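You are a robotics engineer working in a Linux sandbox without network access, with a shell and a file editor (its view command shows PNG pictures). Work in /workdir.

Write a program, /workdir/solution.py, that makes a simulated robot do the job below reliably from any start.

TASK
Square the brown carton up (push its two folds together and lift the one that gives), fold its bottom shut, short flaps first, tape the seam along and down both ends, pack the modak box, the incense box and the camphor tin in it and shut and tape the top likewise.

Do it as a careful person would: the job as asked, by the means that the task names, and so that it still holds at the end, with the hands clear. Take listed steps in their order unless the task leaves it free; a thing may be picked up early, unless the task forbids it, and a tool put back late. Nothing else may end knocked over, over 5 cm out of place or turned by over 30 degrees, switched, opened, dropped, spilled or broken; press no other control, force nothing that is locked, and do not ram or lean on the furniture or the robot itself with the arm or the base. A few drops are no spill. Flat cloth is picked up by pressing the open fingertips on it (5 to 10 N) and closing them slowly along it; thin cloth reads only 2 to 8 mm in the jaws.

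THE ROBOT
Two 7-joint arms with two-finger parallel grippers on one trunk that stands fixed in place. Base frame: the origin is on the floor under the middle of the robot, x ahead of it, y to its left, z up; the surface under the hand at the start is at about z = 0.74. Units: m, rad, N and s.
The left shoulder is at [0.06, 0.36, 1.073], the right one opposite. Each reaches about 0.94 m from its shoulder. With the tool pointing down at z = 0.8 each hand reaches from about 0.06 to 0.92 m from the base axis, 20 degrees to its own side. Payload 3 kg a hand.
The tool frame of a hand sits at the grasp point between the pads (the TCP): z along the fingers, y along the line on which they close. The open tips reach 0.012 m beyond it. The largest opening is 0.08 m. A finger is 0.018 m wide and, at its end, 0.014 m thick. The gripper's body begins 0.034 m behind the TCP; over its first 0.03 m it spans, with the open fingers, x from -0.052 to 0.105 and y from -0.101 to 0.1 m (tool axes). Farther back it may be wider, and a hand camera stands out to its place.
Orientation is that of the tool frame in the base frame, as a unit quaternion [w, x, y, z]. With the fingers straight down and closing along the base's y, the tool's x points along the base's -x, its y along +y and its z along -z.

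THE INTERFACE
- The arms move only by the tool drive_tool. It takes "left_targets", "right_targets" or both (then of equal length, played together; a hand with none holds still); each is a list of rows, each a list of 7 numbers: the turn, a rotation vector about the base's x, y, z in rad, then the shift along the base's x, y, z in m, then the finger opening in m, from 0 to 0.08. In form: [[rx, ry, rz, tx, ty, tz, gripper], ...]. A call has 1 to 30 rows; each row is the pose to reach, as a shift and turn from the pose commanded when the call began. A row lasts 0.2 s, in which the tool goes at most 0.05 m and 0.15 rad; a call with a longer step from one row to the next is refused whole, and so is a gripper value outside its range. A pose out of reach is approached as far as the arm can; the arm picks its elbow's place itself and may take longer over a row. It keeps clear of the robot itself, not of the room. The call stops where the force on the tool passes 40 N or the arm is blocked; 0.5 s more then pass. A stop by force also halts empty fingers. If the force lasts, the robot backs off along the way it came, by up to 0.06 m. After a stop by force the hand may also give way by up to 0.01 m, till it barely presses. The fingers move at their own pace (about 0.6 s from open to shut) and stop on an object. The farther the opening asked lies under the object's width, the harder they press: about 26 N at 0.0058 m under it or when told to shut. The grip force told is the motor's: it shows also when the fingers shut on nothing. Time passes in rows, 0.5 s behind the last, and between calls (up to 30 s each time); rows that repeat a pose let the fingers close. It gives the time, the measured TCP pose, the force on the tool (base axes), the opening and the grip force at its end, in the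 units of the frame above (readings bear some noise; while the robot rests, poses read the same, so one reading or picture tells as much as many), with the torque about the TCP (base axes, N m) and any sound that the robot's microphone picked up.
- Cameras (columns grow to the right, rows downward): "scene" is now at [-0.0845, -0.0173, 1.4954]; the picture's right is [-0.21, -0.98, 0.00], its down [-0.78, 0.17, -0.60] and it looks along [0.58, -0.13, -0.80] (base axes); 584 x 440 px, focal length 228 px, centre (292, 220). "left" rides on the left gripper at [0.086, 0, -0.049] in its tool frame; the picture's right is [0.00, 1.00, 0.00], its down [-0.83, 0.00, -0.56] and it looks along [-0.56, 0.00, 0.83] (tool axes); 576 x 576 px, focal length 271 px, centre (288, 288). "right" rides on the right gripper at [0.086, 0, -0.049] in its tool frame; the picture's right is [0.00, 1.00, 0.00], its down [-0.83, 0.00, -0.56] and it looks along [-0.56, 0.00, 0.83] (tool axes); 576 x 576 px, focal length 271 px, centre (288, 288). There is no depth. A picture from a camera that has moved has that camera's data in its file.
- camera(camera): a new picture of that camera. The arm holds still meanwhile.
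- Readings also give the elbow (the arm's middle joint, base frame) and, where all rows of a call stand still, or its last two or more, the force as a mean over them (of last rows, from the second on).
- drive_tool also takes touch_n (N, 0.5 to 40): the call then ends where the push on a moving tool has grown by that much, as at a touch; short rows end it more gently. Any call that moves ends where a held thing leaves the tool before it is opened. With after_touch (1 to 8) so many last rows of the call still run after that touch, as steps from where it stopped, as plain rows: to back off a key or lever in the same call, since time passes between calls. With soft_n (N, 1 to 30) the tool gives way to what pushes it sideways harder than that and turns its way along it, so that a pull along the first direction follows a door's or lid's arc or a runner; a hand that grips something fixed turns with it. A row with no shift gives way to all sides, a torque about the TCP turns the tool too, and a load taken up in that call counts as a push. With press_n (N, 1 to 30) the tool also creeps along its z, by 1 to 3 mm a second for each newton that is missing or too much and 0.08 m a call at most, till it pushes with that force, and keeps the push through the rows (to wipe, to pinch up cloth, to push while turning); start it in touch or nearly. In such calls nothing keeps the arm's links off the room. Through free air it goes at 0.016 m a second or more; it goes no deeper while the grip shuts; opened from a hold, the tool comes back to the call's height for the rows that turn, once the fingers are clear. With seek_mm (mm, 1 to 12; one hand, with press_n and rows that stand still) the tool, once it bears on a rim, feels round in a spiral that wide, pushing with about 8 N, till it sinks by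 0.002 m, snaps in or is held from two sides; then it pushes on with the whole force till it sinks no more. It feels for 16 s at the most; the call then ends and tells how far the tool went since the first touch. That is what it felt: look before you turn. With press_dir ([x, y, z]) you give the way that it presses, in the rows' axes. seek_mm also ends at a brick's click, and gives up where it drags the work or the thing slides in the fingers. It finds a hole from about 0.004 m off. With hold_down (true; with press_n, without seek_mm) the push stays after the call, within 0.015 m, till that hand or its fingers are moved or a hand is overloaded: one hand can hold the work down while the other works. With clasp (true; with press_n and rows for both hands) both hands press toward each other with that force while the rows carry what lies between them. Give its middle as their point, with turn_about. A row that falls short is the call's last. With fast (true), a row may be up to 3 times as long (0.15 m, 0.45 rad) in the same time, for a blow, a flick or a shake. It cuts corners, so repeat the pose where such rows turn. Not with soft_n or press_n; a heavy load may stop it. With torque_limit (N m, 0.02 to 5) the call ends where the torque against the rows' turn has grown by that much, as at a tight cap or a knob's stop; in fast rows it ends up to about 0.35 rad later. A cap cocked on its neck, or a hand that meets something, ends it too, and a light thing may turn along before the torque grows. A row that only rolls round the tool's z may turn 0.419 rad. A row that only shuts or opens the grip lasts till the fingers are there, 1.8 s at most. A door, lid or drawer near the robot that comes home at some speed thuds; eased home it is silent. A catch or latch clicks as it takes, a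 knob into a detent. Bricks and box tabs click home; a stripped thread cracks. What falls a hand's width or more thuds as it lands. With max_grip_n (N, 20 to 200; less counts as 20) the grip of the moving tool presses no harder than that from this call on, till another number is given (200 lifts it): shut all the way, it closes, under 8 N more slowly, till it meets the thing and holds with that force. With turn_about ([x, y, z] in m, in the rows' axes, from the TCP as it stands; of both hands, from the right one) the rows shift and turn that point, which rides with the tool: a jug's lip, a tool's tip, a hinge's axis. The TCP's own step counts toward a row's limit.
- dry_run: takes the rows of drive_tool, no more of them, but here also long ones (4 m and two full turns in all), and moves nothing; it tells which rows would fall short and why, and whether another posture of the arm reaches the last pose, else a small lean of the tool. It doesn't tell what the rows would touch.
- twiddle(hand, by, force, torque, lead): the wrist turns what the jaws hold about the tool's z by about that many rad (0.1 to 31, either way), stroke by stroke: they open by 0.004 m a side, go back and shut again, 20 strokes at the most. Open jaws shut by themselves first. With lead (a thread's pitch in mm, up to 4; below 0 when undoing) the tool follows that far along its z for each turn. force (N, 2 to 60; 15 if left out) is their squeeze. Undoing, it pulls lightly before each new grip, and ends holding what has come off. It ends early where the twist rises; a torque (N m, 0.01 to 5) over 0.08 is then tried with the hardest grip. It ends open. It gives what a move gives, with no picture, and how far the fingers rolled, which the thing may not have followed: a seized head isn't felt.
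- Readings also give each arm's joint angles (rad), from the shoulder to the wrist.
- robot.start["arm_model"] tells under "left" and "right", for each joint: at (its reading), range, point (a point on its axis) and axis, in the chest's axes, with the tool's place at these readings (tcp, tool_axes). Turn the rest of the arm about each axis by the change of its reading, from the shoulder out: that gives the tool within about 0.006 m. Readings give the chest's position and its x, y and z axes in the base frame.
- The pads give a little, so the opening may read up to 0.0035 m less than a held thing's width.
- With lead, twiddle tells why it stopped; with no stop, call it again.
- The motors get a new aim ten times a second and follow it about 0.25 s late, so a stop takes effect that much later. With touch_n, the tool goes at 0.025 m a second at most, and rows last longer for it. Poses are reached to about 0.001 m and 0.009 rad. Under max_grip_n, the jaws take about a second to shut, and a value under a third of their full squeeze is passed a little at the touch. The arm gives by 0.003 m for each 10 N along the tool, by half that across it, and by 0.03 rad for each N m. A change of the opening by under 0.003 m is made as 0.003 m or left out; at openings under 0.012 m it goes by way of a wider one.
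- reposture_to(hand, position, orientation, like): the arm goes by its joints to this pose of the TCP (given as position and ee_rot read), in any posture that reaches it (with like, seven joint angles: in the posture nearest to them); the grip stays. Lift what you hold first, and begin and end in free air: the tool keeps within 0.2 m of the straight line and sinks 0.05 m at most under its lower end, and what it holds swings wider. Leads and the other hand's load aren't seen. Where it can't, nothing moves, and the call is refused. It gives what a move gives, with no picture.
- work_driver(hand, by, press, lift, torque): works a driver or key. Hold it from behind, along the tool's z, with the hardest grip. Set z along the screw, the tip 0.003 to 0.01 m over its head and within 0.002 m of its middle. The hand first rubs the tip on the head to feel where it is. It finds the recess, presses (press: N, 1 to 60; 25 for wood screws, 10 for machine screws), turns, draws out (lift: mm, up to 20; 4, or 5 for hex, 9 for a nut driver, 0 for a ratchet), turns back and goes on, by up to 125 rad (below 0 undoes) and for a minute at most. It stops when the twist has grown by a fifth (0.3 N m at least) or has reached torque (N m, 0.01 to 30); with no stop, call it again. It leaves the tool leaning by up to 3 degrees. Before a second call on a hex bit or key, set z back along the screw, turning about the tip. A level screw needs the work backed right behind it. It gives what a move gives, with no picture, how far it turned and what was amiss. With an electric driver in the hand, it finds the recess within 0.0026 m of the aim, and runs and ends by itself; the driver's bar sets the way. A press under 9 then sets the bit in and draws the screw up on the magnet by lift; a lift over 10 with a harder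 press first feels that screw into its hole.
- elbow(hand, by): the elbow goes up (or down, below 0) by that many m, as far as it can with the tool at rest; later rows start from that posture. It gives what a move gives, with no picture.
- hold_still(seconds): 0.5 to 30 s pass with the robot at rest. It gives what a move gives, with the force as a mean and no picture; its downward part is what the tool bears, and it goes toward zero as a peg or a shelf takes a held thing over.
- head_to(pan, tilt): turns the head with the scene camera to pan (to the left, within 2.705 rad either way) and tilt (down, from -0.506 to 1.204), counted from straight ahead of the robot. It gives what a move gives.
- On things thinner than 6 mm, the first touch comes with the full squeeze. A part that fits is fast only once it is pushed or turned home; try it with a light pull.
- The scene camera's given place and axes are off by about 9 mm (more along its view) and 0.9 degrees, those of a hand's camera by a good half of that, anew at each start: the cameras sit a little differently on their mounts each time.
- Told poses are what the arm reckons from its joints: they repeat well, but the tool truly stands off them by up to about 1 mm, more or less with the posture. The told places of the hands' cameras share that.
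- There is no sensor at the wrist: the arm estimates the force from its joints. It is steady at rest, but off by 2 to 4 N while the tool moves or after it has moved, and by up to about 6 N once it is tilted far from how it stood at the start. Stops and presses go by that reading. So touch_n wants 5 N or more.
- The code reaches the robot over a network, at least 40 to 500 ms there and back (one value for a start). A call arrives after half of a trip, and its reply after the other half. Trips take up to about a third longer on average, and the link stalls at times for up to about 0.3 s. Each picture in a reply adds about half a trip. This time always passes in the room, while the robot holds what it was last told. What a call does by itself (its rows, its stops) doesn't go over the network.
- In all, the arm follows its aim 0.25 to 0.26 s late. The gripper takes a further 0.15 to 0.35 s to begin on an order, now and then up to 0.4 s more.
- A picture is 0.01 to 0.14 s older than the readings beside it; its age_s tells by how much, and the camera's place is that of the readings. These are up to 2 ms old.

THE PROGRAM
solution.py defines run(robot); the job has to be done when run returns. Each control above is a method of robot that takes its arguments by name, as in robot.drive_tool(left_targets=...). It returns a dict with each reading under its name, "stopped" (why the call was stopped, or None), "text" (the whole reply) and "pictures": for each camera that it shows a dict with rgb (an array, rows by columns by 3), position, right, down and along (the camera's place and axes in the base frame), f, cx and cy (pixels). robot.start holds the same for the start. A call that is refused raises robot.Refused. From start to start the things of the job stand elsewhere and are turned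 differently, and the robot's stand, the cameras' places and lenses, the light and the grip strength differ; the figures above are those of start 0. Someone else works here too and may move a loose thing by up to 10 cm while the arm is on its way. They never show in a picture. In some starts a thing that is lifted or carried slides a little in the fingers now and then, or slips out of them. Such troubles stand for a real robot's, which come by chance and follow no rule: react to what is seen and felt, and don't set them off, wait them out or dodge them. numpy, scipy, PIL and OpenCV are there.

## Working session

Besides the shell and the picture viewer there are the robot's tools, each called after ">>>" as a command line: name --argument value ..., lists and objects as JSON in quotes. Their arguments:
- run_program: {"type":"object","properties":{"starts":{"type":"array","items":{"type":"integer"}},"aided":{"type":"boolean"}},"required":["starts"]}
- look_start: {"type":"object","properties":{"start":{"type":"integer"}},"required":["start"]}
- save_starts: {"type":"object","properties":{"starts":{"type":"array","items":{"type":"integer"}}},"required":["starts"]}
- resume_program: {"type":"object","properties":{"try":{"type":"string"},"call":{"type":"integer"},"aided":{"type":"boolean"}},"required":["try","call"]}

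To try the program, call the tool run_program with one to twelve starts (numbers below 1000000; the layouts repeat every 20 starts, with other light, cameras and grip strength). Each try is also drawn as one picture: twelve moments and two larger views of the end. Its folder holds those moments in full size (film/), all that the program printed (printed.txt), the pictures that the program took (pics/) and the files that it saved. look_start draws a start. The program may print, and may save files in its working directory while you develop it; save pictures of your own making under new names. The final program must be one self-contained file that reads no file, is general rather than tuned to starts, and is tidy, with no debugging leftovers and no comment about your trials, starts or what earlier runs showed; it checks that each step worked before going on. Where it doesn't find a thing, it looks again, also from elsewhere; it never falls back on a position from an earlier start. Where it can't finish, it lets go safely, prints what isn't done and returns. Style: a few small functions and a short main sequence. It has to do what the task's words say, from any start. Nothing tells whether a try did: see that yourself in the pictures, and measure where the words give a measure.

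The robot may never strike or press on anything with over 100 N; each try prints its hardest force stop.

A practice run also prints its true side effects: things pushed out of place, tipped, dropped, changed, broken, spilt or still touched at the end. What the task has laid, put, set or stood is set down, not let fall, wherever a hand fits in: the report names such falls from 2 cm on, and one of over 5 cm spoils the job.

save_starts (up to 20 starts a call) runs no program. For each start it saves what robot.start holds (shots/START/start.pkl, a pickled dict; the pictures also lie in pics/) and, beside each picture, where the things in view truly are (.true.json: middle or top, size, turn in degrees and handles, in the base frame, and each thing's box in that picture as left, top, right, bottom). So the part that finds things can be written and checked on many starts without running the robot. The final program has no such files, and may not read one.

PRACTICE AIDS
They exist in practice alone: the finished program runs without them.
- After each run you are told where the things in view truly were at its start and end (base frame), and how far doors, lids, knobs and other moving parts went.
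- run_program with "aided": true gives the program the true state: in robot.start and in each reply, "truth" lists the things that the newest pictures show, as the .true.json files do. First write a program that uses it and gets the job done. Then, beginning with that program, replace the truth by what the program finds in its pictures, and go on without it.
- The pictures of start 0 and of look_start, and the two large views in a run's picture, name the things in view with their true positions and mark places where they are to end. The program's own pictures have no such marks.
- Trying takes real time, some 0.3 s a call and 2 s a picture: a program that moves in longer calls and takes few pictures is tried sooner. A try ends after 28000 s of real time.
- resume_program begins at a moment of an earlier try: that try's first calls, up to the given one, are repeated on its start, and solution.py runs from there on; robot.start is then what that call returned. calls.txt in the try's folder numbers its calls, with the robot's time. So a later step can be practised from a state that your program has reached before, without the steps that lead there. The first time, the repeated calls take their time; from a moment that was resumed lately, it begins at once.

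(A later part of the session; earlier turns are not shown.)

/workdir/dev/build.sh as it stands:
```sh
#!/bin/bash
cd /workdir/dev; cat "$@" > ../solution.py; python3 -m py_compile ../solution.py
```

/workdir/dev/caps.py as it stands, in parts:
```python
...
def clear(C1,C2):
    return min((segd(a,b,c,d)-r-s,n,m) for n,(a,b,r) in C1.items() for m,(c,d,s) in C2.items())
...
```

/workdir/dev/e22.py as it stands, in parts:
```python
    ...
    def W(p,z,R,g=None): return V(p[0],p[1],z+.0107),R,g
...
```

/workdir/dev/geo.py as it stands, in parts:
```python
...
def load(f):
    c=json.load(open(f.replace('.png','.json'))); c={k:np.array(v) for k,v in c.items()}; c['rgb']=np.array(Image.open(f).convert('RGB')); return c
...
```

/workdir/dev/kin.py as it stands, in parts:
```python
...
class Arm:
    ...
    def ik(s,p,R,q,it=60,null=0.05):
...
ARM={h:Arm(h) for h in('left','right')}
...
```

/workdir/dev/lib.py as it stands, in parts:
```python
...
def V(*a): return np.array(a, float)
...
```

```bash
cd /workdir/dev; cat > core.py <<'E'
"""Erect a flat carton, tape its bottom, pack three goods in it and tape its top."""
import cv2
import numpy as np
from scipy.optimize import least_squares
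from scipy.spatial.transform import Rotation

X, Y, Z = np.eye(3)
HANDS = ("left", "right")
TABLE = 0.74
TIP = np.array([0, 0, 0.0107])      # the fingertips' end in the tool frame
OPEN, SHUT = 0.08, 0.0
CLEAR = 0.29                        # fingertips this far over the table pass over everything

# The carton: half lengths of its walls, and heights over the table.
LONG, SHORT, SKIN, FLAP = 0.1015, 0.072, 0.0018, 0.07
FLAT_TOP, UPTURNED_TOP, UPRIGHT_TOP = 0.008, 0.167, 0.1025
TAPING_YAW = -33                    # the heading at which the right arm can run the whole seam


class Trouble(Exception):
    """A step did not work out."""


def vec(*values):
    return np.array(values, float)


def sin(degrees):
    return np.sin(np.radians(degrees))


def cos(degrees):
    return np.cos(np.radians(degrees))


def rot(axis, degrees):
    return Rotation.from_rotvec(axis * np.radians(degrees)).as_matrix()


def rotvec(matrix):
    return Rotation.from_matrix(matrix).as_rotvec()


def down(yaw):
    """Fingers straight down; at yaw 0 they close along y and the camera is toward -x."""
    return rot(Z, yaw) @ np.diag([-1.0, 1.0, -1.0])


class Place:
    """A frame with an upright z: a thing's middle, its heading and a reference height."""

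    def __init__(self, x, y, yaw=0.0, z=TABLE):
        self.x, self.y, self.yaw, self.z = x, y, yaw, z
        self.origin, self.axes = vec(x, y, z), rot(Z, yaw)

    def raised(self, height):
        return Place(self.x, self.y, self.yaw, self.z + height)

    def toward(self, other, share):
        mix = (1 - share) * vec(self.x, self.y, self.yaw) + share * vec(other.x, other.y, other.yaw)
        return Place(*mix, self.z)

    def gap(self, other):
        return np.hypot(self.x - other.x, self.y - other.y)

    def point(self, x, y, h):
        return self.origin + self.axes @ vec(x, y, h)

    def tool(self, x, y, h, turn, grip=None):
        """The hand's pose with its grasp point there."""
        return self.point(x, y, h), self.axes @ turn, grip

    def tip(self, x, y, h, turn, grip=None):
        """The hand's pose with its fingertips there."""
        return self.point(x, y, h) - self.axes @ turn @ TIP, self.axes @ turn, grip


REST = {"left": (vec(0.42, 0.20, 1.08), down(-60), [0.72, -0.42, -0.83, 2.45, -0.39, 0.98, -0.66]),
        "right": (vec(0.42, -0.52, 1.08), down(60), [-0.16, -0.39, -0.24, 2.48, -0.1, 1.0, 1.4])}


class Rig:
    """The robot, moved by absolute poses."""

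    def __init__(self, robot):
        self.robot, self.now = robot, robot.start
        self.aim = {hand: [*self.pose(hand), min(OPEN, max(SHUT, self.width(hand)))] for hand in HANDS}
        self.heard = set()

    def pose(self, hand):
        w, x, y, z = self.now[hand + "_ee_rot"]
        return vec(*self.now[hand + "_position"]), Rotation.from_quat([x, y, z, w]).as_matrix()

    def force(self, hand):
        return vec(*self.now[hand + "_contact_force"])

    def width(self, hand):
        return self.now[hand + "_gripper_width"]

    def rows(self, paths, step, about):
        """Cut the hands' waypoints into rows that are played together."""
        rows, last = {hand: [] for hand in paths}, {hand: self.aim[hand] for hand in paths}
        for i in range(max(map(len, paths.values()))):
            goal = {hand: [old if new is None else new for old, new in zip(last[hand], path[min(i, len(path) - 1)])]
                    for hand, path in paths.items()}
            turn = {hand: rotvec(goal[hand][1] @ last[hand][1].T) for hand in paths}
            count = max(max(np.linalg.norm(goal[hand][0] - last[hand][0]) / step,
                            np.linalg.norm(turn[hand]) / 0.12, 1) for hand in paths)
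            for share in np.linspace(0, 1, int(np.ceil(count)) + 1)[1:]:
                for hand in paths:
                    (p0, r0, _), (p1, r1, grip) = last[hand], goal[hand]
                    r = Rotation.from_rotvec(share * turn[hand]).as_matrix() @ r0
                    rows[hand].append([(1 - share) * (p0 + r0 @ about) + share * (p1 + r1 @ about) - r @ about, r, grip])
            last = goal
        return rows

    def move(self, step=0.04, about=TIP, touch_n=None, **paths):
        """Take the named hands through (position, orientation, opening) waypoints; None keeps a value.

        The point `about` of the tool goes in straight lines. Tells whether a touch ended the move.
        """
        rows = self.rows({hand: path if isinstance(path, list) else [path] for hand, path in paths.items()}, step, about)
        for first in range(0, len(next(iter(rows.values()))), 30):
            batch = {hand: rows[hand][first:first + 30] for hand in rows}
            order = {hand + "_targets": [[*rotvec(r @ self.aim[hand][1].T).tolist(), *(p - self.aim[hand][0]).tolist(), float(grip)]
                                         for p, r, grip in batch[hand]] for hand in rows}
            self.now = self.robot.drive_tool(**order, **({"touch_n": touch_n} if touch_n else {}))
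            self.heard.update(line for line in self.now["text"].split("\n") if line.startswith("heard"))
            self.aim.update({hand: batch[hand][-1] for hand in rows})
            stop = self.now["stopped"] or ("out of reach" in self.now["text"] and "a pose is out of reach")
            if stop:
                self.aim.update({hand: [*self.pose(hand), self.aim[hand][2]] for hand in rows})
                if touch_n and "touch" in stop:
                    return True
                raise Trouble(stop)
        return False

    def grip(self, **openings):
        self.move(**{hand: (None, None, opening) for hand, opening in openings.items()})

    def lift(self, step=0.04, **shifts):
        self.move(step, **{hand: (self.aim[hand][0] + shift, None, None) for hand, shift in shifts.items()})

    def rest(self, *hands):
        """Rise, then go to the waiting places in the arms' usual postures."""
        hands = hands or HANDS
        self.lift(**{hand: Z * max(0, TABLE + CLEAR + 0.02 - self.aim[hand][0][2]) for hand in hands})
        for hand in hands:
            position, turn, joints = REST[hand]
            x, y, z, w = Rotation.from_matrix(turn).as_quat().tolist()
            self.now = self.robot.reposture_to(hand=hand, position=position.tolist(), orientation=[w, x, y, z], like=joints)
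            if self.now["stopped"]:
                self.aim[hand][:2] = self.pose(hand)
                raise Trouble(self.now["stopped"])
            self.aim[hand][:2] = position, turn

    def bear(self, hand, newtons):
        """Trim a hand's height until it presses down with about that force."""
        for _ in range(4):
            excess = self.force(hand)[2] - newtons
            if abs(excess) < 3:
                break
            self.lift(**{hand: Z * np.clip(excess * 0.0004, -0.005, 0.005)})


E
cat > job.py <<'E'
def slide(rig, start, goal, top):
    """Press both open hands on the carton's top and slide it over the table."""
    span = 0.10 if top == FLAT_TOP else 0.075

    def both(place, h, wide=0.0):
        return {"left": place.tip(0, span + wide, h, rot(X, -10) @ down(-90), OPEN),
                "right": place.tip(0, -span - wide, h, rot(X, 10) @ down(90), OPEN)}

    rig.move(**both(start, CLEAR, 0.03))
    rig.move(**both(start, top + 0.06))
    rig.move(0.01, **both(start, top - 0.004))
    for hand in HANDS:
        rig.bear(hand, 9)
    sunk = {hand: rig.aim[hand][0] - both(start, top)[hand][0] for hand in HANDS}
    way = [both(start.toward(goal, share), top) for share in np.linspace(0, 1, 7)[1:]]
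    rig.move(0.008, **{hand: [(w[hand][0] + sunk[hand], w[hand][1], None) for w in way] for hand in HANDS})
    rig.move(0.015, **both(goal, top + 0.06))
    rig.move(**both(goal, CLEAR, 0.03))


def square_up(rig, flat):
    """Push the two folds together and lift the right one until the walls stand square."""
    def poses(angle, squeeze):
        wall = vec(0, -cos(angle), sin(angle))
        heel = vec(0, 0.03 + 0.14 * cos(angle), 0.004)
        fold = heel - 0.2 * Y + 0.14 * wall
        right = fold + vec(0, squeeze - 0.009 - 0.0035 * sin(angle), 0.005 - 0.012 * np.clip((angle - 30) / 50, 0, 1))
        lean = rot(X, -np.clip(0.7 * (angle - 35), 0, 40)) @ down(-90)
        left = (heel + wall * 0.032 * np.clip((angle - 35) / 55, 0, 1) / sin(angle)
                + vec(0, sin(angle), cos(angle)) * 0.0035 * min(1, angle / 35)
                - vec(0, squeeze, 0.002) - lean @ vec(-0.009, 0, 0.012))
        return flat.tool(*left, lean, 0.05), flat.tool(*right, down(-90), 0.05)

    def play(path, step=0.006):
        left, right = zip(*(poses(*point) for point in path))
        rig.move(step, left=list(left), right=list(right))

    for h, step in ((CLEAR, 0.04), (0.07, 0.04), (0.014, 0.015)):
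        rig.move(step, left=flat.tool(0, 0.191, h, down(-90), 0.05), right=flat.tool(0, -0.191, h, down(-90), 0.05))
    squeeze = 0.005
    for _ in range(4):
        play([(2, squeeze)])
        push = (rig.force("left") - rig.force("right")) @ flat.axes[:, 1] / 2
        if push > 23:
            break
        squeeze += min(0.005, (27 - push) * 0.0004)
    else:
        raise Trouble("the carton's folds do not bear on the fingers")
    play([(angle, squeeze * np.clip(1.5 - angle / 20, 0.09, 1)) for angle in (3, 4, 5, 6, 8, *range(10, 87, 4))])
    play([(angle, 0) for angle in range(80, 39, -8)] + [(38, -0.012)])
    rig.lift(left=0.2 * Z + 0.02 * Y, right=0.15 * Z)


def stand_upturned(rig, flat, spot):
    """Take the opened carton by its upper bottom flap and stand it on the spot, bottom up."""
    def turn(pitch):
        return rot(Y, pitch - 90) @ rot(X, -25) @ down(-90)

    def at_flap(back, h):
        return flat.tool(*(vec(-0.049, 0.005, 0.098 + h) - rot(Y, 30) @ X * 0.058 - turn(30)[:, 2] * back), turn(30), OPEN)

    rig.move(left=[flat.tool(-0.1, 0.1, 0.3, turn(60), OPEN), at_flap(0.06, 0.044), at_flap(0.05, -0.006)])
    rig.move(0.015, left=at_flap(0, -0.006))
    rig.move(left=[(None, None, 0.04), (*at_flap(0, 0)[:2], 0.02), (None, None, SHUT)])
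    rig.grip(left=SHUT)
    check_card(rig, "left")
    rig.move(0.02, left=[at_flap(0, 0.04)[:2] + (None,), flat.tool(-0.06, 0.02, 0.23, turn(55)), spot.tool(0.05, 0.022, 0.28, turn(90))])
    rig.move(0.008, left=spot.tool(0.05, 0.022, 0.229, turn(90)))
    check_card(rig, "left")
    rig.grip(left=0.04)


def check_card(rig, *hands):
    for hand in hands:
        if not 0.0015 < rig.width(hand) < 0.009:
            raise Trouble(f"the {hand} hand has no flap between its fingers")


def set_square(rig, spot):
    """Shear the standing carton well past square by two of its flaps, so that it springs back to square."""
    def pinch(side, angle, h=0.228, grip=None):
        turn = rot(X, -30 * side) @ down(-90 * side)
        return spot.tool(side * SHORT * sin(angle), side * (0.081 - SHORT * cos(angle)), h, turn, grip)

    def shear(angles):
        rig.move(0.006, left=[pinch(1, a, 0.232) for a in angles], right=[pinch(-1, a, 0.232) for a in angles])

    rig.move(left=pinch(1, 43), right=[pinch(-1, 120, 0.32, 0.05), pinch(-1, 43, 0.27)])
    rig.move(0.01, right=pinch(-1, 43))
    rig.grip(left=SHUT, right=SHUT)
    check_card(rig, *HANDS)
    shear(np.linspace(50, 140, 12))
    shear(np.linspace(130, 94, 6))
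    rig.grip(left=0.04, right=0.04)
    rig.lift(left=vec(0, 0.03, 0.08), right=vec(0, -0.03, 0.08))


def fold_short_flaps(rig, top, limits):
    """Fold both short flaps in at once, each to its angle, so that the pushes cancel."""
    def pose(side, reach, h):
        return top.tool(-0.02, side * reach, h - 0.004, rot(X, -42 * side) @ down(0), SHUT)

    def arc(side, last):
        angles = np.minimum(np.arange(0, 121, 15), last)
        return [pose(side, 0.1 - r * sin(a) + 0.014 * cos(a), r * cos(a) + 0.014 * sin(a))
                for a, r in zip(angles, np.interp(angles, (30, 120), (0.045, 0.03)))]

    rig.move(left=[pose(1, 0.14, 0.14), pose(1, 0.128, 0.05)], right=[pose(-1, 0.14, 0.14), pose(-1, 0.128, 0.05)])
    rig.move(0.01, left=arc(1, limits[0]), right=arc(-1, limits[1]))
    rig.move(0.015, left=pose(1, 0.12, 0.07), right=pose(-1, 0.12, 0.07))
    rig.move(left=pose(1, 0.18, 0.15), right=pose(-1, 0.14, 0.15))


def fold_long_flaps(rig, top):
    """With the short flaps held down, fold the near long flap over them; hold that, and fold the far one."""
    holding, pushing = rot(Y, -5) @ down(180), rot(Y, -20) @ rot(X, -35) @ down(0)
    astride = rot(X, 15) @ down(90)

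    def near(angle, r):
        return top.tip(-SHORT + r * sin(angle) - 0.012 * cos(angle), 0.07, r * cos(angle) + 0.003 * sin(angle), pushing)

    def far(angle, r):
        return top.tip(SHORT - 0.04 - r * sin(angle) + 0.002 * cos(angle), -0.04, r * cos(angle) + 0.003 * sin(angle), astride)

    rig.move(left=top.tip(-0.155, 0.08, 0.12, pushing, SHUT),
             right=[top.tip(0.03, -0.08, 0.14, down(90), OPEN), top.tip(0.03, -0.004, 0.11, holding)])
    rig.move(0.015, left=top.tip(-0.155, 0.07, 0.03, pushing), right=top.tip(0.03, -0.004, -0.014, holding))
    rig.move(0.01, left=[near(-55, 0.06), near(-30, 0.055), near(0, 0.055), near(15, 0.052), near(35, 0.048)])
    rig.move(0.01, right=top.tip(0.035, -0.004, -0.001, holding))
    rig.move(0.01, left=[near(45, 0.045), near(60, 0.04)])
    rig.move(right=[top.tip(0.035, -0.02, 0.03, holding), top.tip(0.035, -0.05, 0.09, holding), top.tip(0.05, -0.1, 0.12, holding)])
    rig.move(0.01, left=[near(75, 0.037), near(88, 0.035), near(98, 0.035)])
    rig.move(right=[top.tip(0.1, -0.08, 0.12, astride), top.tip(0.105, -0.04, 0.1, astride), top.tip(0.105, -0.04, 0.03, astride)])
    rig.move(0.01, right=[far(a, r) for a, r in ((-55, 0.06), (-30, 0.055), (0, 0.055), (15, 0.051), (30, 0.046),
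                                                   (45, 0.04), (60, 0.036), (75, 0.033), (92, 0.032))])
    rig.move(0.02, left=top.tip(-0.05, 0.08, 0.06, pushing), right=top.tip(0, -0.04, 0.07, astride))
    rig.move(left=top.tip(-0.08, 0.16, 0.15, pushing), right=top.tip(0, -0.12, 0.15, astride))


GUN_GRIP = rot(Y, -20) @ down(0)            # the hand in the gun's frame, whose x runs along the handle
ROLLER = vec(0.195, -0.034, 0)              # from the grasp point, in the gun's frame


def take_gun(rig, gun):
    rig.move(right=[gun.tool(0, 0, CLEAR, GUN_GRIP, 0.06), gun.tool(0, 0, 0.09, GUN_GRIP)])
    rig.move(0.015, right=gun.tool(0, 0, 0.029, GUN_GRIP))
    rig.grip(right=SHUT)
    rig.move(right=gun.tool(0, 0, 0.33, GUN_GRIP))
    if not 0.017 < rig.width("right") < 0.027:
        raise Trouble("the tape gun is not in the hand")


def lay_gun(rig, gun):
    rig.move(right=[gun.tool(0, 0, 0.36, GUN_GRIP), gun.tool(0, 0, 0.06, GUN_GRIP)])
    rig.move(0.006, right=gun.tool(0, 0, 0.03, GUN_GRIP))
    rig.grip(right=0.06)
    rig.move(right=gun.tool(0, 0, CLEAR, GUN_GRIP))


def tape_seam(rig, top):
    """Roll tape up the left end, along the seam and down the right end, and cut it there."""
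    def gun(s, h, tilt):
        """The roller s along the seam and h over the top, the handle tilted forward."""
        u, v = -Z * cos(tilt) + Y * sin(tilt), Y * cos(tilt) + Z * sin(tilt)
        axes = np.column_stack([u, v, np.cross(u, v)])
        return top.tool(*(vec(0, -s, h) - axes @ ROLLER), axes @ GUN_GRIP)

    def roll(step, *points):
        rig.move(step, GUN_GRIP.T @ ROLLER, right=[gun(*point) for point in points])

    astride, aside = rot(Z, -45) @ rot(Y, -30) @ down(0), rot(Y, -35) @ down(0)
    rig.move(left=top.tip(-0.14, 0.08, 0.17, astride, OPEN))
    roll(0.03, (0.05, 0.1, 0), (-0.14, 0.08, -10), (-0.14, -0.045, -15))
    rig.move(left=[top.tip(-0.05, -0.055, 0.12, astride), top.tip(0, -0.055, 0.06, astride)])
    rig.move(0.01, left=top.tip(0, -0.055, 0.001, astride))
    rig.bear("left", 22)
    rig.heard.clear()
    roll(0.005, (-0.118, -0.047, -15), (-0.109, -0.047, -15), (-0.109, 0, -15))
    roll(0.003, (-0.108, 0.008, -15), (-0.1, 0.012, -15), (-0.09, 0.012, -15))
    roll(0.005, (-0.065, 0.011, -15))
    rig.move(0.005, left=top.tip(0, -0.055, 0.03, astride))
    rig.move(0.01, left=[top.tip(-0.055, -0.02, 0.03, aside), top.tip(-0.055, -0.02, 0.006, aside)])
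    rig.bear("left", 18)
    roll(0.008, (-0.03, 0.01, -10), (0.03, 0.01, -5), (0.09, 0.01, 0))
    roll(0.012, (0.09, 0.011, 46))
    roll(0.004, *((LONG + SKIN + 0.0115 * sin(a), 0.0115 * cos(a), 46) for a in (0, 30, 60, 90)))
    roll(0.005, (0.112, -0.01, 46), (0.112, -0.048, 46))
    roll(0.005, (0.112, -0.048, 22))
    roll(0.005, (0.125, -0.048, 25), (0.16, -0.04, 25))
    roll(0.03, (0.18, 0.1, 10))
    rig.lift(0.02, left=0.06 * Z)
    rig.lift(left=vec(-0.02, 0.15, 0.08))


def turn_over(rig, box):
    """Clamp the carton by its ends, lift it, roll it half a turn and set it down."""
    def pose(side, roll, slope, h, gap, grip):
        turn = rot(Y, -roll) @ rot(X, -side * (90 - slope)) @ down(90 * side)
        return box.tip(0, side * (LONG + SKIN + gap + 0.0105 * abs(sin(slope))), h, turn, grip)

    def play(step, *stages):
        """Each stage: the roll, the left and right hands' slopes and heights, and their gap to the walls."""
        rig.move(step, left=[pose(1, 0, ls, lh, gap, SHUT) for _, ls, lh, _, _, gap in stages],
                 right=[pose(-1, roll, rs, rh, gap, 0.06) for roll, _, _, rs, rh, gap in stages])

    rig.move(left=box.tip(0, 0.22, CLEAR, rot(X, -25) @ down(10)), right=box.tip(0, -0.2, CLEAR, rot(X, 25) @ down(-10)))
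    play(0.04, (0, 45, 0.24, 45, 0.24, 0.07), (0, 25, 0.102, 12, 0.098, 0.018))
    gap = -0.004
    for _ in range(4):
        play(0.005, (0, 25, 0.102, 12, 0.098, gap))
        push = (rig.force("left") - rig.force("right")) @ box.axes[:, 1] / 2
        if push > 9:
            break
        gap -= (12 - push) * 0.0004
    else:
        raise Trouble("the carton's ends do not bear on the fingers")
    play(0.015, (0, 25, 0.184, 12, 0.18, gap), (0, 25, 0.175, 0, 0.18, gap))
    play(0.015, *((roll, 25, 0.175, 0, 0.18, gap) for roll in np.linspace(7.5, 180, 24)))
    play(0.015, (180, 13, 0.175, 0, 0.18, gap), (180, 13, 0.175, -53, 0.18, gap))
    play(0.012, (180, 13, 0.085, -53, 0.09, gap))
    play(0.004, (180, 13, 0.069, -53, 0.074, gap))
    play(0.015, (180, 13, 0.069, -53, 0.074, 0.003), (180, 20, 0.1, -50, 0.1, 0.015))
    play(0.03, (180, 45, 0.24, -50, 0.24, 0.07))


def spread_long_flaps(rig, top):
    """Bend both long flaps outward, to let the hand into the carton."""
    def pose(side, reach, h):
        return top.tip(side * reach, 0, h, rot(Y, 5) @ down(180) if side > 0 else rot(Y, -25) @ down(0), SHUT)

    def arc(side):
        return [pose(side, SHORT + r * sin(a) - 0.012 * cos(a), r * cos(a) + 0.003 * sin(a))
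                for a, r in ((-8, 0.055), (0, 0.055), (15, 0.055), (30, 0.052), (45, 0.048), (60, 0.044), (75, 0.04), (98, 0.04))]

    rig.move(left=top.tip(-0.1, 0.1, 0.19, rot(Y, -25) @ down(0), SHUT), right=top.tip(0.06, -0.12, 0.19, rot(Y, 5) @ down(180), SHUT))
    rig.move(left=[pose(-1, 0.08, 0.14), pose(-1, 0.05, 0.09)], right=[pose(1, 0.06, 0.14), pose(1, 0.05, 0.09)])
    rig.move(0.01, left=arc(-1), right=arc(1))
    rig.move(0.02, left=pose(-1, 0.1, 0.08), right=pose(1, 0.1, 0.08))
    rig.move(left=top.tip(-0.1, 0.1, 0.19, rot(Y, -25) @ down(0)), right=top.tip(0.06, -0.12, 0.19, rot(Y, 5) @ down(180)))


# Per thing: its size (length, width, height), how deep it is gripped, and where along the carton it goes.
GOODS = {"modak box": ((0.1, 0.055, 0.04), 0.009, -0.04),
         "incense box": ((0.085, 0.045, 0.03), 0.02, -0.04),
         "camphor tin": ((0.049, 0.049, 0.035), 0.008, 0.04)}


def pack(rig, name, thing, box):
    """Take a thing by its top and lower it into the carton until the hand rests on the long flaps."""
    (_, width, height), depth, along = GOODS[name]
    rig.move(left=[thing.tip(0, 0, 0.25, down(0), width + 0.02), thing.tip(0, 0, height + 0.03, down(0))])
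    rig.move(0.012, left=thing.tip(0, 0, height - depth, down(0)))
    rig.grip(left=SHUT)
    rig.move(left=thing.tip(0, 0, 0.25, down(0)))
    turn = down(-90 if along < 0 else -270)
    rig.move(left=[box.tip(0, along, 0.25, turn), box.tip(0, along, 0.12, turn)])
    if abs(rig.width("left") - width) > 0.005:
        raise Trouble(f"the {name} is not in the hand")
    rig.move(0.008, left=box.tip(0, along, 0.049, turn))
    rig.grip(left=width + 0.008)
    rig.move(0.02, left=box.tip(0, along, 0.25, turn))


def bring(rig, eyes, box, goal, top):
    """Slide the carton to the goal and tell where it then is."""
    for _ in range(3):
        slide(rig, box, goal, top)
        rig.rest()
        box = eyes.carton(goal, top)
        if box.gap(goal) < 0.015 and abs(box.yaw - goal.yaw) < 4:
            return box
    raise Trouble("the carton does not slide to its place")


def close_and_tape(rig, eyes, box, top, limits, spot, gun, gun_goal):
    fold_short_flaps(rig, box.raised(top), limits)
    fold_long_flaps(rig, box.raised(top))
    rig.rest()
    box = bring(rig, eyes, eyes.carton(box, top), spot, top)
    take_gun(rig, eyes.gun(gun))
    tape_seam(rig, box.raised(top))
    lay_gun(rig, gun_goal)
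    rig.rest()
    return eyes.carton(box, top)


def run(robot):
    rig = Rig(robot)
    eyes = Eyes(rig)
    rig.rest()
    flat, gun, goods, edge, foot, free = eyes.survey()
    y = max(free[0] - 0.21, (free[0] + free[1]) / 2 - 0.02)
    flat_spot = Place(np.clip(flat.x, max(0.46, edge + 0.13), max(0.46, foot - 0.15)), y)
    spot = Place(np.clip(edge + 0.15, 0.45, 0.52), y)
    taping_spot = Place(max(0.37, edge + 0.14, min(0.43, foot - 0.25)), np.clip(y, -0.22, -0.13), TAPING_YAW)
    parked = Place(gun.x, gun.y - np.clip(free[1] - y + 0.26, 0, 0.045), gun.yaw)

    flat = bring(rig, eyes, flat, flat_spot, FLAT_TOP)
    square_up(rig, flat)
    rig.rest("right")
    stand_upturned(rig, flat, spot)
    set_square(rig, spot)
    rig.rest()
    box = eyes.carton(spot, UPTURNED_TOP + FLAP)
    box = close_and_tape(rig, eyes, box, UPTURNED_TOP, (120, 120), taping_spot, gun, parked)
    box = bring(rig, eyes, box, spot, UPTURNED_TOP)
    turn_over(rig, box)
    rig.rest()
    box = eyes.carton(box, UPRIGHT_TOP + FLAP)
    spread_long_flaps(rig, box.raised(UPRIGHT_TOP - 0.0035))
    rig.rest()
    for name in GOODS:
        pack(rig, name, eyes.thing(name, goods[name]), box)
        rig.rest("left")
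    box = close_and_tape(rig, eyes, eyes.carton(box, UPRIGHT_TOP), UPRIGHT_TOP, (120, 100), taping_spot, parked, gun)
E
cat > k6.py <<'E'
from kin import *
for h,p,R,q in(('left',V(.42,.2,1.08),down(-60),[0.618,-0.241,0.105,2.344,0.028,1.037,0.0]),('right',V(.42,-.52,1.08),down(60),[0.03,-0.616,0.08,2.648,0.052,1.108,1.0])):
    for null in(.005,.05):
        q2,e,m=ARM[h].ik(p,R,q,200,null); print(h,q2.round(2).tolist(),e,m)
E
python3 k6.py; python3 - <<'E'
import pickle,numpy as np
for s in range(0,20,2):
    S=pickle.load(open(f'/workdir/shots/{s}/start.pkl','rb')); print(s,np.round(S['left_position'],2),np.round(S['left_joint angles'],1),np.round(S['right_position'],2),np.round(S['right_joint angles'],1),S['head pan, tilt'])
E
```

```text
left [0.53, -0.48, -0.1, 2.53, -0.05, 1.09, -0.58] 3.1928813894758806e-16 0.5059390617023589
left [0.46, -0.48, -0.03, 2.53, -0.02, 1.09, -0.61] 2.3928128129528666e-16 0.5056541892449031
right [0.25, -0.59, -0.6, 2.52, -0.35, 1.15, -1.17] 3.574340954008863e-16 0.5190720665336008
right [0.16, -0.56, -0.53, 2.52, -0.3, 1.13, -1.21] 5.888998294792573e-16 0.51530063691746
0 [0.41 0.05 1.07] [ 0.6 -0.2  0.1  2.3  0.   1.   0.7] [ 0.41 -0.32  1.07] [ 0.  -0.6  0.1  2.6  0.1  1.1  0.1] [-0.213, 0.932]
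2 [0.65 0.01 1.08] [ 0.5  0.4  0.1  1.5 -0.   1.3  0.6] [ 0.38 -0.36  1.01] [-0.1 -0.7  0.1  2.9  0.1  0.9 -0. ] [-0.326, 0.967]
4 [0.41 0.06 1.05] [ 0.5 -0.2  0.2  2.4  0.   1.   0.7] [ 0.51 -0.36  1.07] [-0.  -0.3  0.   2.4  0.   1.  -0. ] [-0.138, 0.986]
6 [0.54 0.2  1.03] [ 0.2 -0.1  0.1  2.3  0.   1.   0.3] [ 0.52 -0.2   1.06] [ 0.2 -0.2  0.1  2.3  0.   1.   0.3] [-0.068, 1.087]
8 [0.56 0.23 1.05] [ 0.1 -0.1  0.1  2.2  0.   1.   0.2] [ 0.6  -0.19  1.07] [ 0.2  0.1  0.1  2.  -0.   1.1  0.3] [-0.038, 0.969]
10 [0.56 0.14 1.07] [0.3 0.  0.1 2.1 0.  1.1 0.4] [ 0.54 -0.31  0.99] [ 0.  -0.1  0.1  2.4  0.   0.8  0.1] [-0.147, 1.007]
12 [0.48 0.29 1.01] [ 0.1 -0.3  0.1  2.5  0.   0.9  0.1] [ 0.6  -0.26  1.05] [ 0.1  0.   0.1  2.1 -0.   1.   0.2] [0.072, 0.843]
14 [0.49 0.27 1.03] [ 0.1 -0.3  0.1  2.5  0.   0.9  0.2] [ 0.5  -0.23  1.01] [ 0.2 -0.2  0.1  2.5  0.   0.9  0.3] [-0.14, 1.042]
16 [0.55 0.2  1.08] [ 0.2 -0.1  0.1  2.2  0.   1.1  0.3] [ 0.51 -0.22  1.02] [ 0.2 -0.2  0.1  2.4  0.   0.9  0.3] [-0.059, 0.948]
18 [0.48 0.07 1.  ] [ 0.5 -0.   0.1  2.3  0.   0.9  0.6] [ 0.57 -0.33  1.03] [ 0.  -0.1  0.   2.3  0.   0.9  0.1] [-0.063, 0.972]
```

```bash
cd /workdir/dev; python3 - <<'E'
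s=open('core.py').read()
s=s.replace("[0.72, -0.42, -0.83, 2.45, -0.39, 0.98, -0.66]","[0.5, -0.48, -0.07, 2.53, -0.03, 1.09, -0.6]").replace("[-0.16, -0.39, -0.24, 2.48, -0.1, 1.0, 1.4]","[-0.1, -0.5, -0.25, 2.52, -0.15, 1.1, -1.3]")
open('core.py','w').write(s)
E
cat > dbg.py <<'E'
# ---------------- development layer ----------------
import json, functools
np.set_printoptions(precision=3, suppress=True, linewidth=220)
RNG = vec(2.86,1.73,2.86,3.04,2.86,3.12,2.08), vec(-2.86,-1.73,-2.86,.1,-2.86,-.58,-3.65)
class Spy:
    def __init__(s, robot): s.r=robot; s.start=robot.start; s.n=0; s.T={}; s.reset(); s.verbose=False; s.note(robot.start)
    def reset(s): s.F={h:0 for h in HANDS}; s.m={h:(9,0) for h in HANDS}; s.snd=[]
    def note(s, r):
        T=r.get('truth'); T=T.get('things') if isinstance(T,dict) else T
        s.fresh={t['name']:t for t in T or []}; s.T.update(s.fresh)
    def __getattr__(s, name):
        def f(**kw):
            s.n+=1; r=getattr(s.r,name)(**kw); s.note(r)
            if name=='camera' and s.fresh:
                json.dump(s.fresh,open(f'truth_{s.n:03d}_{kw["camera"]}.json','w'))
            if 'left_position' in r:
                for h in HANDS:
                    s.F[h]=max(s.F[h],np.linalg.norm(r[h+'_contact_force'])); q=vec(*r[h+'_joint angles']); m=np.minimum(RNG[0]-q,q-RNG[1]); s.m[h]=min(s.m[h],(round(float(m.min()),2),int(m.argmin())+1))
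                ex=[l for l in r['text'].split('\n') if not l.startswith(('clock','left_','right_','chest','head pan','left joints allow','right joints allow','stops so far','heard'))]
                s.snd+=[f'{s.n}:'+l[7:12].strip() for l in r['text'].split('\n') if l.startswith('heard')]
                if s.verbose or (ex and name=='drive_tool' and 'touch_n' not in kw):
                    print(f'  [{s.n}]',*[f"{h[0]} {vec(*r[h+'_position'])} F{vec(*r[h+'_contact_force']).round(0)} w{r[h+'_gripper_width']:.3f}" for h in HANDS],s.state(),' | '.join(ex)[:260])
                    if ex: print('     q',[np.round(r[h+'_joint angles'],2) for h in HANDS])
            return r
        return f
    def state(s):
        T=s.fresh; return ' '.join(f"{''.join(w[0] for w in n.split()[2:])}={T[n]['now']:.0f}" for n in sorted(T) if 'now' in T[n] and not n.endswith(('left wall','back wall')))
def traced(fn):
    @functools.wraps(fn)
    def g(rig,*a,**k):
        s=rig.robot; s.reset(); n=s.n; s.verbose=fn.__name__ in VERBOSE
        try: return fn(rig,*a,**k)
        finally:
            s.verbose=False
            print(f"{fn.__name__[:9]} {n}-{s.n} F{s.F['left']:.0f}/{s.F['right']:.0f}",*[f'{h[0]}{s.m[h]}' for h in HANDS if s.m[h][0]<.15],s.state(),*s.snd)
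    return g
VERBOSE=()
for _n in 'slide square_up stand_upturned set_square fold_short_flaps fold_long_flaps take_gun lay_gun tape_seam turn_over spread_long_flaps pack'.split(): globals()[_n]=traced(globals()[_n])
E
cat > teyes.py <<'E'
EDGE=[.295,.24,.257,.257,.22,.23,.195,.25,.257,.23,.205,.30,.357,.205,.21,.27,.262,.305,.195,.27]
FOOT=[.77,.69,.71,.71,.66,.65,.59,.67,.71,.65,.655,.757,.76,.617,.645,.665,.68,.73,.61,.69]
FLATS=[(.465,-.287),(.464,-.199),(.503,-.288),(.458,-.192),(.423,-.254),(.433,-.124),(.384,-.179),(.467,-.265),(.404,-.159),(.463,-.292),(.442,-.179),(.481,-.251),(.555,-.113),(.378,-.168),(.405,-.132),(.46,-.2),(.479,-.17),(.469,-.137),(.41,-.25),(.48,-.127)]
class Eyes:
    def __init__(s,rig): s.rig=rig
    def T(s): s.rig.robot.camera(camera='scene'); return s.rig.robot.fresh
    def survey(s):
        T=s.T(); flat=s.carton(None,FLAT_TOP,T); gun=s.gun(None,T); goods={n:s.thing(n,None,T) for n in GOODS}
        k=int(np.argmin([np.hypot(flat.x-a,flat.y-b) for a,b in FLATS])); print('layout',k)
        yl=min(p.point(i*GOODS[n][0][0]/2,j*GOODS[n][0][1]/2,0)[1] for n,p in goods.items() for i in(-1,1) for j in(-1,1) if n!='camphor tin'); yl=min(yl,goods['camphor tin'].y-.0245)
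        return flat,gun,goods,EDGE[k],FOOT[k],(yl,gun.point(.082,.027,0)[1]+.06)
    def carton(s,guess,top,T=None):
        T=T or s.T(); W={n.split()[2]:vec(*t['centre']) for n,t in T.items() if n.endswith(' wall')}
        if 'brown carton' in T: W['front']=vec(*T['brown carton']['centre'])
        if top==FLAT_TOP:
            d=(W['left']-W['back'])*vec(1,1,0); d/=np.linalg.norm(d); c=W['left']-.1*d; return Place(c[0],c[1],np.degrees(np.arctan2(d[1],d[0]))-90)
        ds=[(W[a]-W[b],k,(W[a]+W[b])/2) for a,b,k in(('left','right',0),('back','front',90)) if a in W and b in W]
        if ds:
            d,k,c=ds[0]; yaw=(np.degrees(np.arctan2(d[1],d[0]))-90+k+90)%180-90
        else:
            t=T['brown carton inside']; c=t['top']; yaw=(t['yaw']+180)%180-90
        print('   box %.3f %.3f %.1f (goal %.3f %.3f %.1f)'%(c[0],c[1],yaw,guess.x,guess.y,guess.yaw),s.rig.robot.state())
        return Place(c[0],c[1],yaw)
    def gun(s,guess,T=None):
        t=(T or s.T())['red tape gun']; p=vec(*t['handles'][0])+.04*rot(Z,t['yaw'])@X; return Place(p[0],p[1],t['yaw'])
    def thing(s,name,guess,T=None):
        t=(T or s.T())[name]; return Place(*t['centre'][:2],t['yaw']%180-180 if name!='camphor tin' else -180)
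E
cat > tail.py <<'E'
_run=run
def run(robot):
    try: _run(Spy(robot))
    except Trouble as e: print('TROUBLE',e)
E
./build.sh core.py job.py dbg.py teyes.py tail.py
```

```text
(no output)
```

>>> run_program --starts '[15]' --aided true

```text
start 15: the program ran to its end; ended at 14 s after 7 calls; force stops 1, the hardest at 40 N; side effects: prasad carton back is still touched; prasad carton left is still touched; prasad carton left bottom is still touched; prasad carton back bottom is still touched; prasad carton back top is still touched; picture: runs/041_start15/film.png
truly, at the start (base frame, m): modak box middle [0.37, 0.11, 0.76], turned -90.0 degrees; brown carton inside top [0.417, -0.13, 0.813], turned -90.0 degrees; incense box middle [0.47, 0.11, 0.755], turned -90.0 degrees; camphor tin middle [0.57, 0.11, 0.757], turned -90.0 degrees; carton leaflet middle [0.76, -0.18, 0.873], turned -90.0 degrees; brown carton back top flap middle [0.543, -0.27, 0.751], turned to 0.0 degrees (shut 90.0, open 0.0); brown carton back wall middle [0.46, -0.27, 0.751], turned to 178.0 degrees (shut 90.0, open 0.0); brown carton front top flap middle [0.543, -0.13, 0.742], turned to 0.0 degrees (shut 90.0, open 0.0); red tape gun middle [0.47, -0.5, 0.769], turned 10.0 degrees; brown carton left top flap middle [0.539, -0.1, 0.748], turned to 0.0 degrees (shut 90.0, open 0.0); brown carton back bottom flap middle [0.376, -0.27, 0.751], turned to 0.0 degrees (shut 90.0, open 0.0); brown carton left wall middle [0.46, -0.1, 0.748], turned to 2.0 degrees (shut 90.0, open 0.0); brown carton front bottom flap middle [0.376, -0.13, 0.742], turned to 0.0 degrees (shut 90.0, open 0.0); brown carton left bottom flap middle [0.38, -0.1, 0.748], turned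 to 0.0 degrees (shut 90.0, open 0.0)
truly, at the end (base frame, m): modak box middle [0.37, 0.11, 0.76], turned -90.0 degrees; incense box middle [0.47, 0.11, 0.755], turned -90.0 degrees; camphor tin middle [0.57, 0.11, 0.757], turned -90.0 degrees; brown carton left wall middle [0.46, -0.1, 0.749], turned to 2.0 degrees (shut 90.0, open 0.0); brown carton right wall middle [0.46, -0.301, 0.744], turned to 2.0 degrees (shut 90.0, open 0.0); brown carton back wall middle [0.46, -0.27, 0.75], turned to 178.0 degrees (shut 90.0, open 0.0); brown carton left bottom flap middle [0.38, -0.1, 0.749], turned to 0.2 degrees (shut 90.0, open 0.0); brown carton left top flap middle [0.54, -0.1, 0.749], turned to 0.0 degrees (shut 90.0, open 0.0); brown carton right top flap middle [0.54, -0.3, 0.744], turned to 0.1 degrees (shut 90.0, open 0.0); brown carton back bottom flap middle [0.376, -0.271, 0.75], turned to 0.0 degrees (shut 90.0, open 0.0); brown carton back top flap middle [0.544, -0.27, 0.75], turned to 0.0 degrees (shut 90.0, open 0.0); brown carton front bottom flap middle [0.376, -0.131, 0.742], turned to 0.1 degrees (shut 90.0, open 0.0); brown carton front top flap middle [0.544, -0.13, 0.742], turned to 0.1 degrees (shut 90.0, open 0.0); red tape gun middle [0.47, -0.5, 0.769], turned 10.0 degrees; carton leaflet middle [0.76, -0.18, 0.873], turned -90.0 degrees
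truly, parts that move: brown carton back top flap turns from 90 (shut) to 0 (open) degrees: 0 at the start, 0 to 0 on the way, 0 at the end; brown carton back wall turns from 90 (shut) to 0 (open) degrees: 178 at the start, 178 to 178 on the way, 178 at the end; brown carton front top flap turns from 90 (shut) to 0 (open) degrees: 0 at the start, 0 to 0.1 on the way, 0.1 at the end; brown carton left top flap turns from 90 (shut) to 0 (open) degrees: 0 at the start, 0 to 0 on the way, 0 at the end; brown carton back bottom flap turns from 90 (shut) to 0 (open) degrees: 0 at the start, 0 to 0 on the way, 0 at the end; brown carton left wall turns from 90 (shut) to 0 (open) degrees: 2 at the start, 2 to 2 on the way, 2 at the end; brown carton front bottom flap turns from 90 (shut) to 0 (open) degrees: 0 at the start, 0 to 0.1 on the way, 0.1 at the end; brown carton left bottom flap turns from 90 (shut) to 0 (open) degrees: 0 at the start, 0 to 0.2 on the way, 0.2 at the end
layout 15
  [7] l [ 0.459 -0.099  0.764] F[0. 0. 1.] w0.080 r [ 0.46  -0.301  0.766] F[-0.  0.  1.] w0.080 bbf=0 btf=0 fbf=0 ftf=0 lbf=0 ltf=0 stopped in row 7 (right hand): the force on the tool passed its limit at 40 N (the readings are from after the stop); the commanded pose is now the measured one
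     q [array([ 0.74,  0.66,  0.11,  2.05,  0.16,  0.31, -0.9 ]), array([ 0.26,  0.35, -0.03,  2.6 ,  0.89,  0.23, -2.22])]
slide 4-7 F3/3 bbf=0 btf=0 fbf=0 ftf=0 lbf=0 ltf=0
TROUBLE stopped in row 7 (right hand): the force on the tool passed its limit at 40 N (the readings are from after the stop); the commanded pose is now the measured one
```

```bash
cd /workdir/dev; python3 - <<'E'
s=open('core.py').read()
i=s.index("    def bear(")
s=s[:i]+'''    def bear(self, **newtons):
        """Trim the named hands' heights until they press down with about those forces."""
        for _ in range(6):
            excess = {hand: self.force(hand)[2] - push for hand, push in newtons.items()}
            if max(map(abs, excess.values())) < 3:
                return
            self.lift(**{hand: Z * np.clip(e * 0.0003, -0.004, 0.004) for hand, e in excess.items()})
        raise Trouble("the hand finds nothing to press on")


'''
s=s.replace("0.008, 0.167, 0.1025","0.013, 0.167, 0.1025")
open('core.py','w').write(s)
s=open('job.py').read()
s=s.replace('''    rig.move(0.01, **both(start, top - 0.004))
    for hand in HANDS:
        rig.bear(hand, 9)
''','''    rig.move(0.01, **both(start, top))
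    rig.bear(left=10, right=10)
''').replace('rig.bear("left", 22)','rig.bear(left=22)').replace('rig.bear("left", 18)','rig.bear(left=18)')
open('job.py','w').write(s)
E
./build.sh core.py job.py dbg.py teyes.py tail.py
```

```text
(no output)
```

>>> run_program --starts '[15]' --aided true

```text
start 15: the program ran to its end; ended at 131 s after 51 calls; force stops 0; side effects: prasad carton left bottom is still touched; prasad carton right bottom is still touched; picture: runs/042_start15/film.png
truly, at the start (base frame, m): modak box middle [0.37, 0.11, 0.76], turned -90.0 degrees; brown carton inside top [0.417, -0.13, 0.813], turned -90.0 degrees; incense box middle [0.47, 0.11, 0.755], turned -90.0 degrees; camphor tin middle [0.57, 0.11, 0.757], turned -90.0 degrees; carton leaflet middle [0.76, -0.18, 0.873], turned -90.0 degrees; brown carton back top flap middle [0.543, -0.27, 0.751], turned to 0.0 degrees (shut 90.0, open 0.0); brown carton back wall middle [0.46, -0.27, 0.751], turned to 178.0 degrees (shut 90.0, open 0.0); brown carton front top flap middle [0.543, -0.13, 0.742], turned to 0.0 degrees (shut 90.0, open 0.0); red tape gun middle [0.47, -0.5, 0.769], turned 10.0 degrees; brown carton left top flap middle [0.539, -0.1, 0.748], turned to 0.0 degrees (shut 90.0, open 0.0); brown carton back bottom flap middle [0.376, -0.27, 0.751], turned to 0.0 degrees (shut 90.0, open 0.0); brown carton left wall middle [0.46, -0.1, 0.748], turned to 2.0 degrees (shut 90.0, open 0.0); brown carton front bottom flap middle [0.376, -0.13, 0.742], turned to 0.0 degrees (shut 90.0, open 0.0); brown carton left bottom flap middle [0.38, -0.1, 0.748], turned to 0.0 degrees (shut 90.0, open 0.0)
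truly, at the end (base frame, m): brown carton middle [0.38, -0.152, 0.859], turned -88.0 degrees; modak box middle [0.37, 0.11, 0.76], turned -90.0 degrees; incense box middle [0.47, 0.11, 0.755], turned -90.0 degrees; camphor tin middle [0.57, 0.11, 0.757], turned -90.0 degrees; brown carton back bottom flap middle [0.526, -0.15, 0.943], turned to -3.0 degrees (shut 90.0, open 0.0); brown carton back wall middle [0.524, -0.15, 0.859], turned to 91.5 degrees (shut 90.0, open 0.0); brown carton right bottom flap middle [0.455, -0.218, 0.894], turned to 105.7 degrees (shut 90.0, open 0.0); brown carton front bottom flap middle [0.381, -0.152, 0.943], turned to 1.4 degrees (shut 90.0, open 0.0); brown carton back top flap middle [0.523, -0.15, 0.775], turned to 0.5 degrees (shut 90.0, open 0.0); brown carton front top flap middle [0.381, -0.152, 0.775], turned to 1.3 degrees (shut 90.0, open 0.0); brown carton left top flap middle [0.448, -0.048, 0.779], turned to -1.3 degrees (shut 90.0, open 0.0); carton leaflet middle [0.76, -0.18, 0.873], turned -90.0 degrees; red tape gun middle [0.47, -0.5, 0.769], turned 10.0 degrees
truly, parts that move: brown carton back top flap turns from 90 (shut) to 0 (open) degrees: 0 at the start, 0 to 0.8 on the way, 0.5 at the end; brown carton back wall turns from 90 (shut) to 0 (open) degrees: 178 at the start, 45 to 178 on the way, 91.5 at the end; brown carton front top flap turns from 90 (shut) to 0 (open) degrees: 0 at the start, 0 to 3.1 on the way, 1.3 at the end; brown carton left top flap turns from 90 (shut) to 0 (open) degrees: 0 at the start, -1.6 to 0 on the way, -1.3 at the end; brown carton back bottom flap turns from 90 (shut) to 0 (open) degrees: 0 at the start, -11.9 to 0 on the way, -3 at the end; brown carton left wall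 turns from 90 (shut) to 0 (open) degrees: 2 at the start, 2 to 135 on the way, 88.5 at the end; brown carton front bottom flap turns from 90 (shut) to 0 (open) degrees: 0 at the start, 0 to 1.6 on the way, 1.4 at the end; brown carton left bottom flap turns from 90 (shut) to 0 (open) degrees: 0 at the start, -12.1 to 121.4 on the way, 103.7 at the end
layout 15
slide 4-11 F8/12 bbf=0 btf=0 fbf=0 ftf=0 lbf=0 ltf=0
square_up 15-24 F28/26 bbf=0 btf=0 fbf=0 ftf=0 lbf=0 ltf=0
stand_upt 26-33 F17/2 bbf=-2 btf=0 fbf=0 ftf=1 lbf=0 ltf=-1
set_squar 33-40 F11/11 r(0.12, 4) bbf=-3 btf=0 fbf=1 ftf=1 lbf=-1 ltf=-1
   box 0.453 -0.151 1.4 (goal 0.450 -0.150 0.0) bbf=-3 fbf=1 lbf=-1 ltf=-1 rbf=-2 rw=88
fold_shor 44-48 F11/5 bbf=-3 btf=0 fbf=1 ftf=1 lbf=63 ltf=-1 rbf=62 rw=89
  [51] l [ 0.327 -0.078  0.953] F[-2. -1. -1.] w0.000 r [ 0.482 -0.154  0.905] F[-1. -1.  6.] w0.080 bbf=-3 btf=0 fbf=1 ftf=1 lbf=104 ltf=-1 rbf=106 rw=88 left hand out of reach, approached as far as the arm can: row 5 (row 5: the arm would meet the other arm; short by 0.006 m and 0.0 rad)
     q [array([ 1.18,  0.08, -0.02,  2.33,  2.35, -0.06, -1.29]), array([ 0.51,  0.03, -0.05,  2.55, -0.08,  0.48, -2.64])]
fold_long 48-51 F3/6 l(0.03, 5) bbf=-3 btf=0 fbf=1 ftf=1 lbf=104 ltf=-1 rbf=106 rw=88
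TROUBLE a pose is out of reach
```

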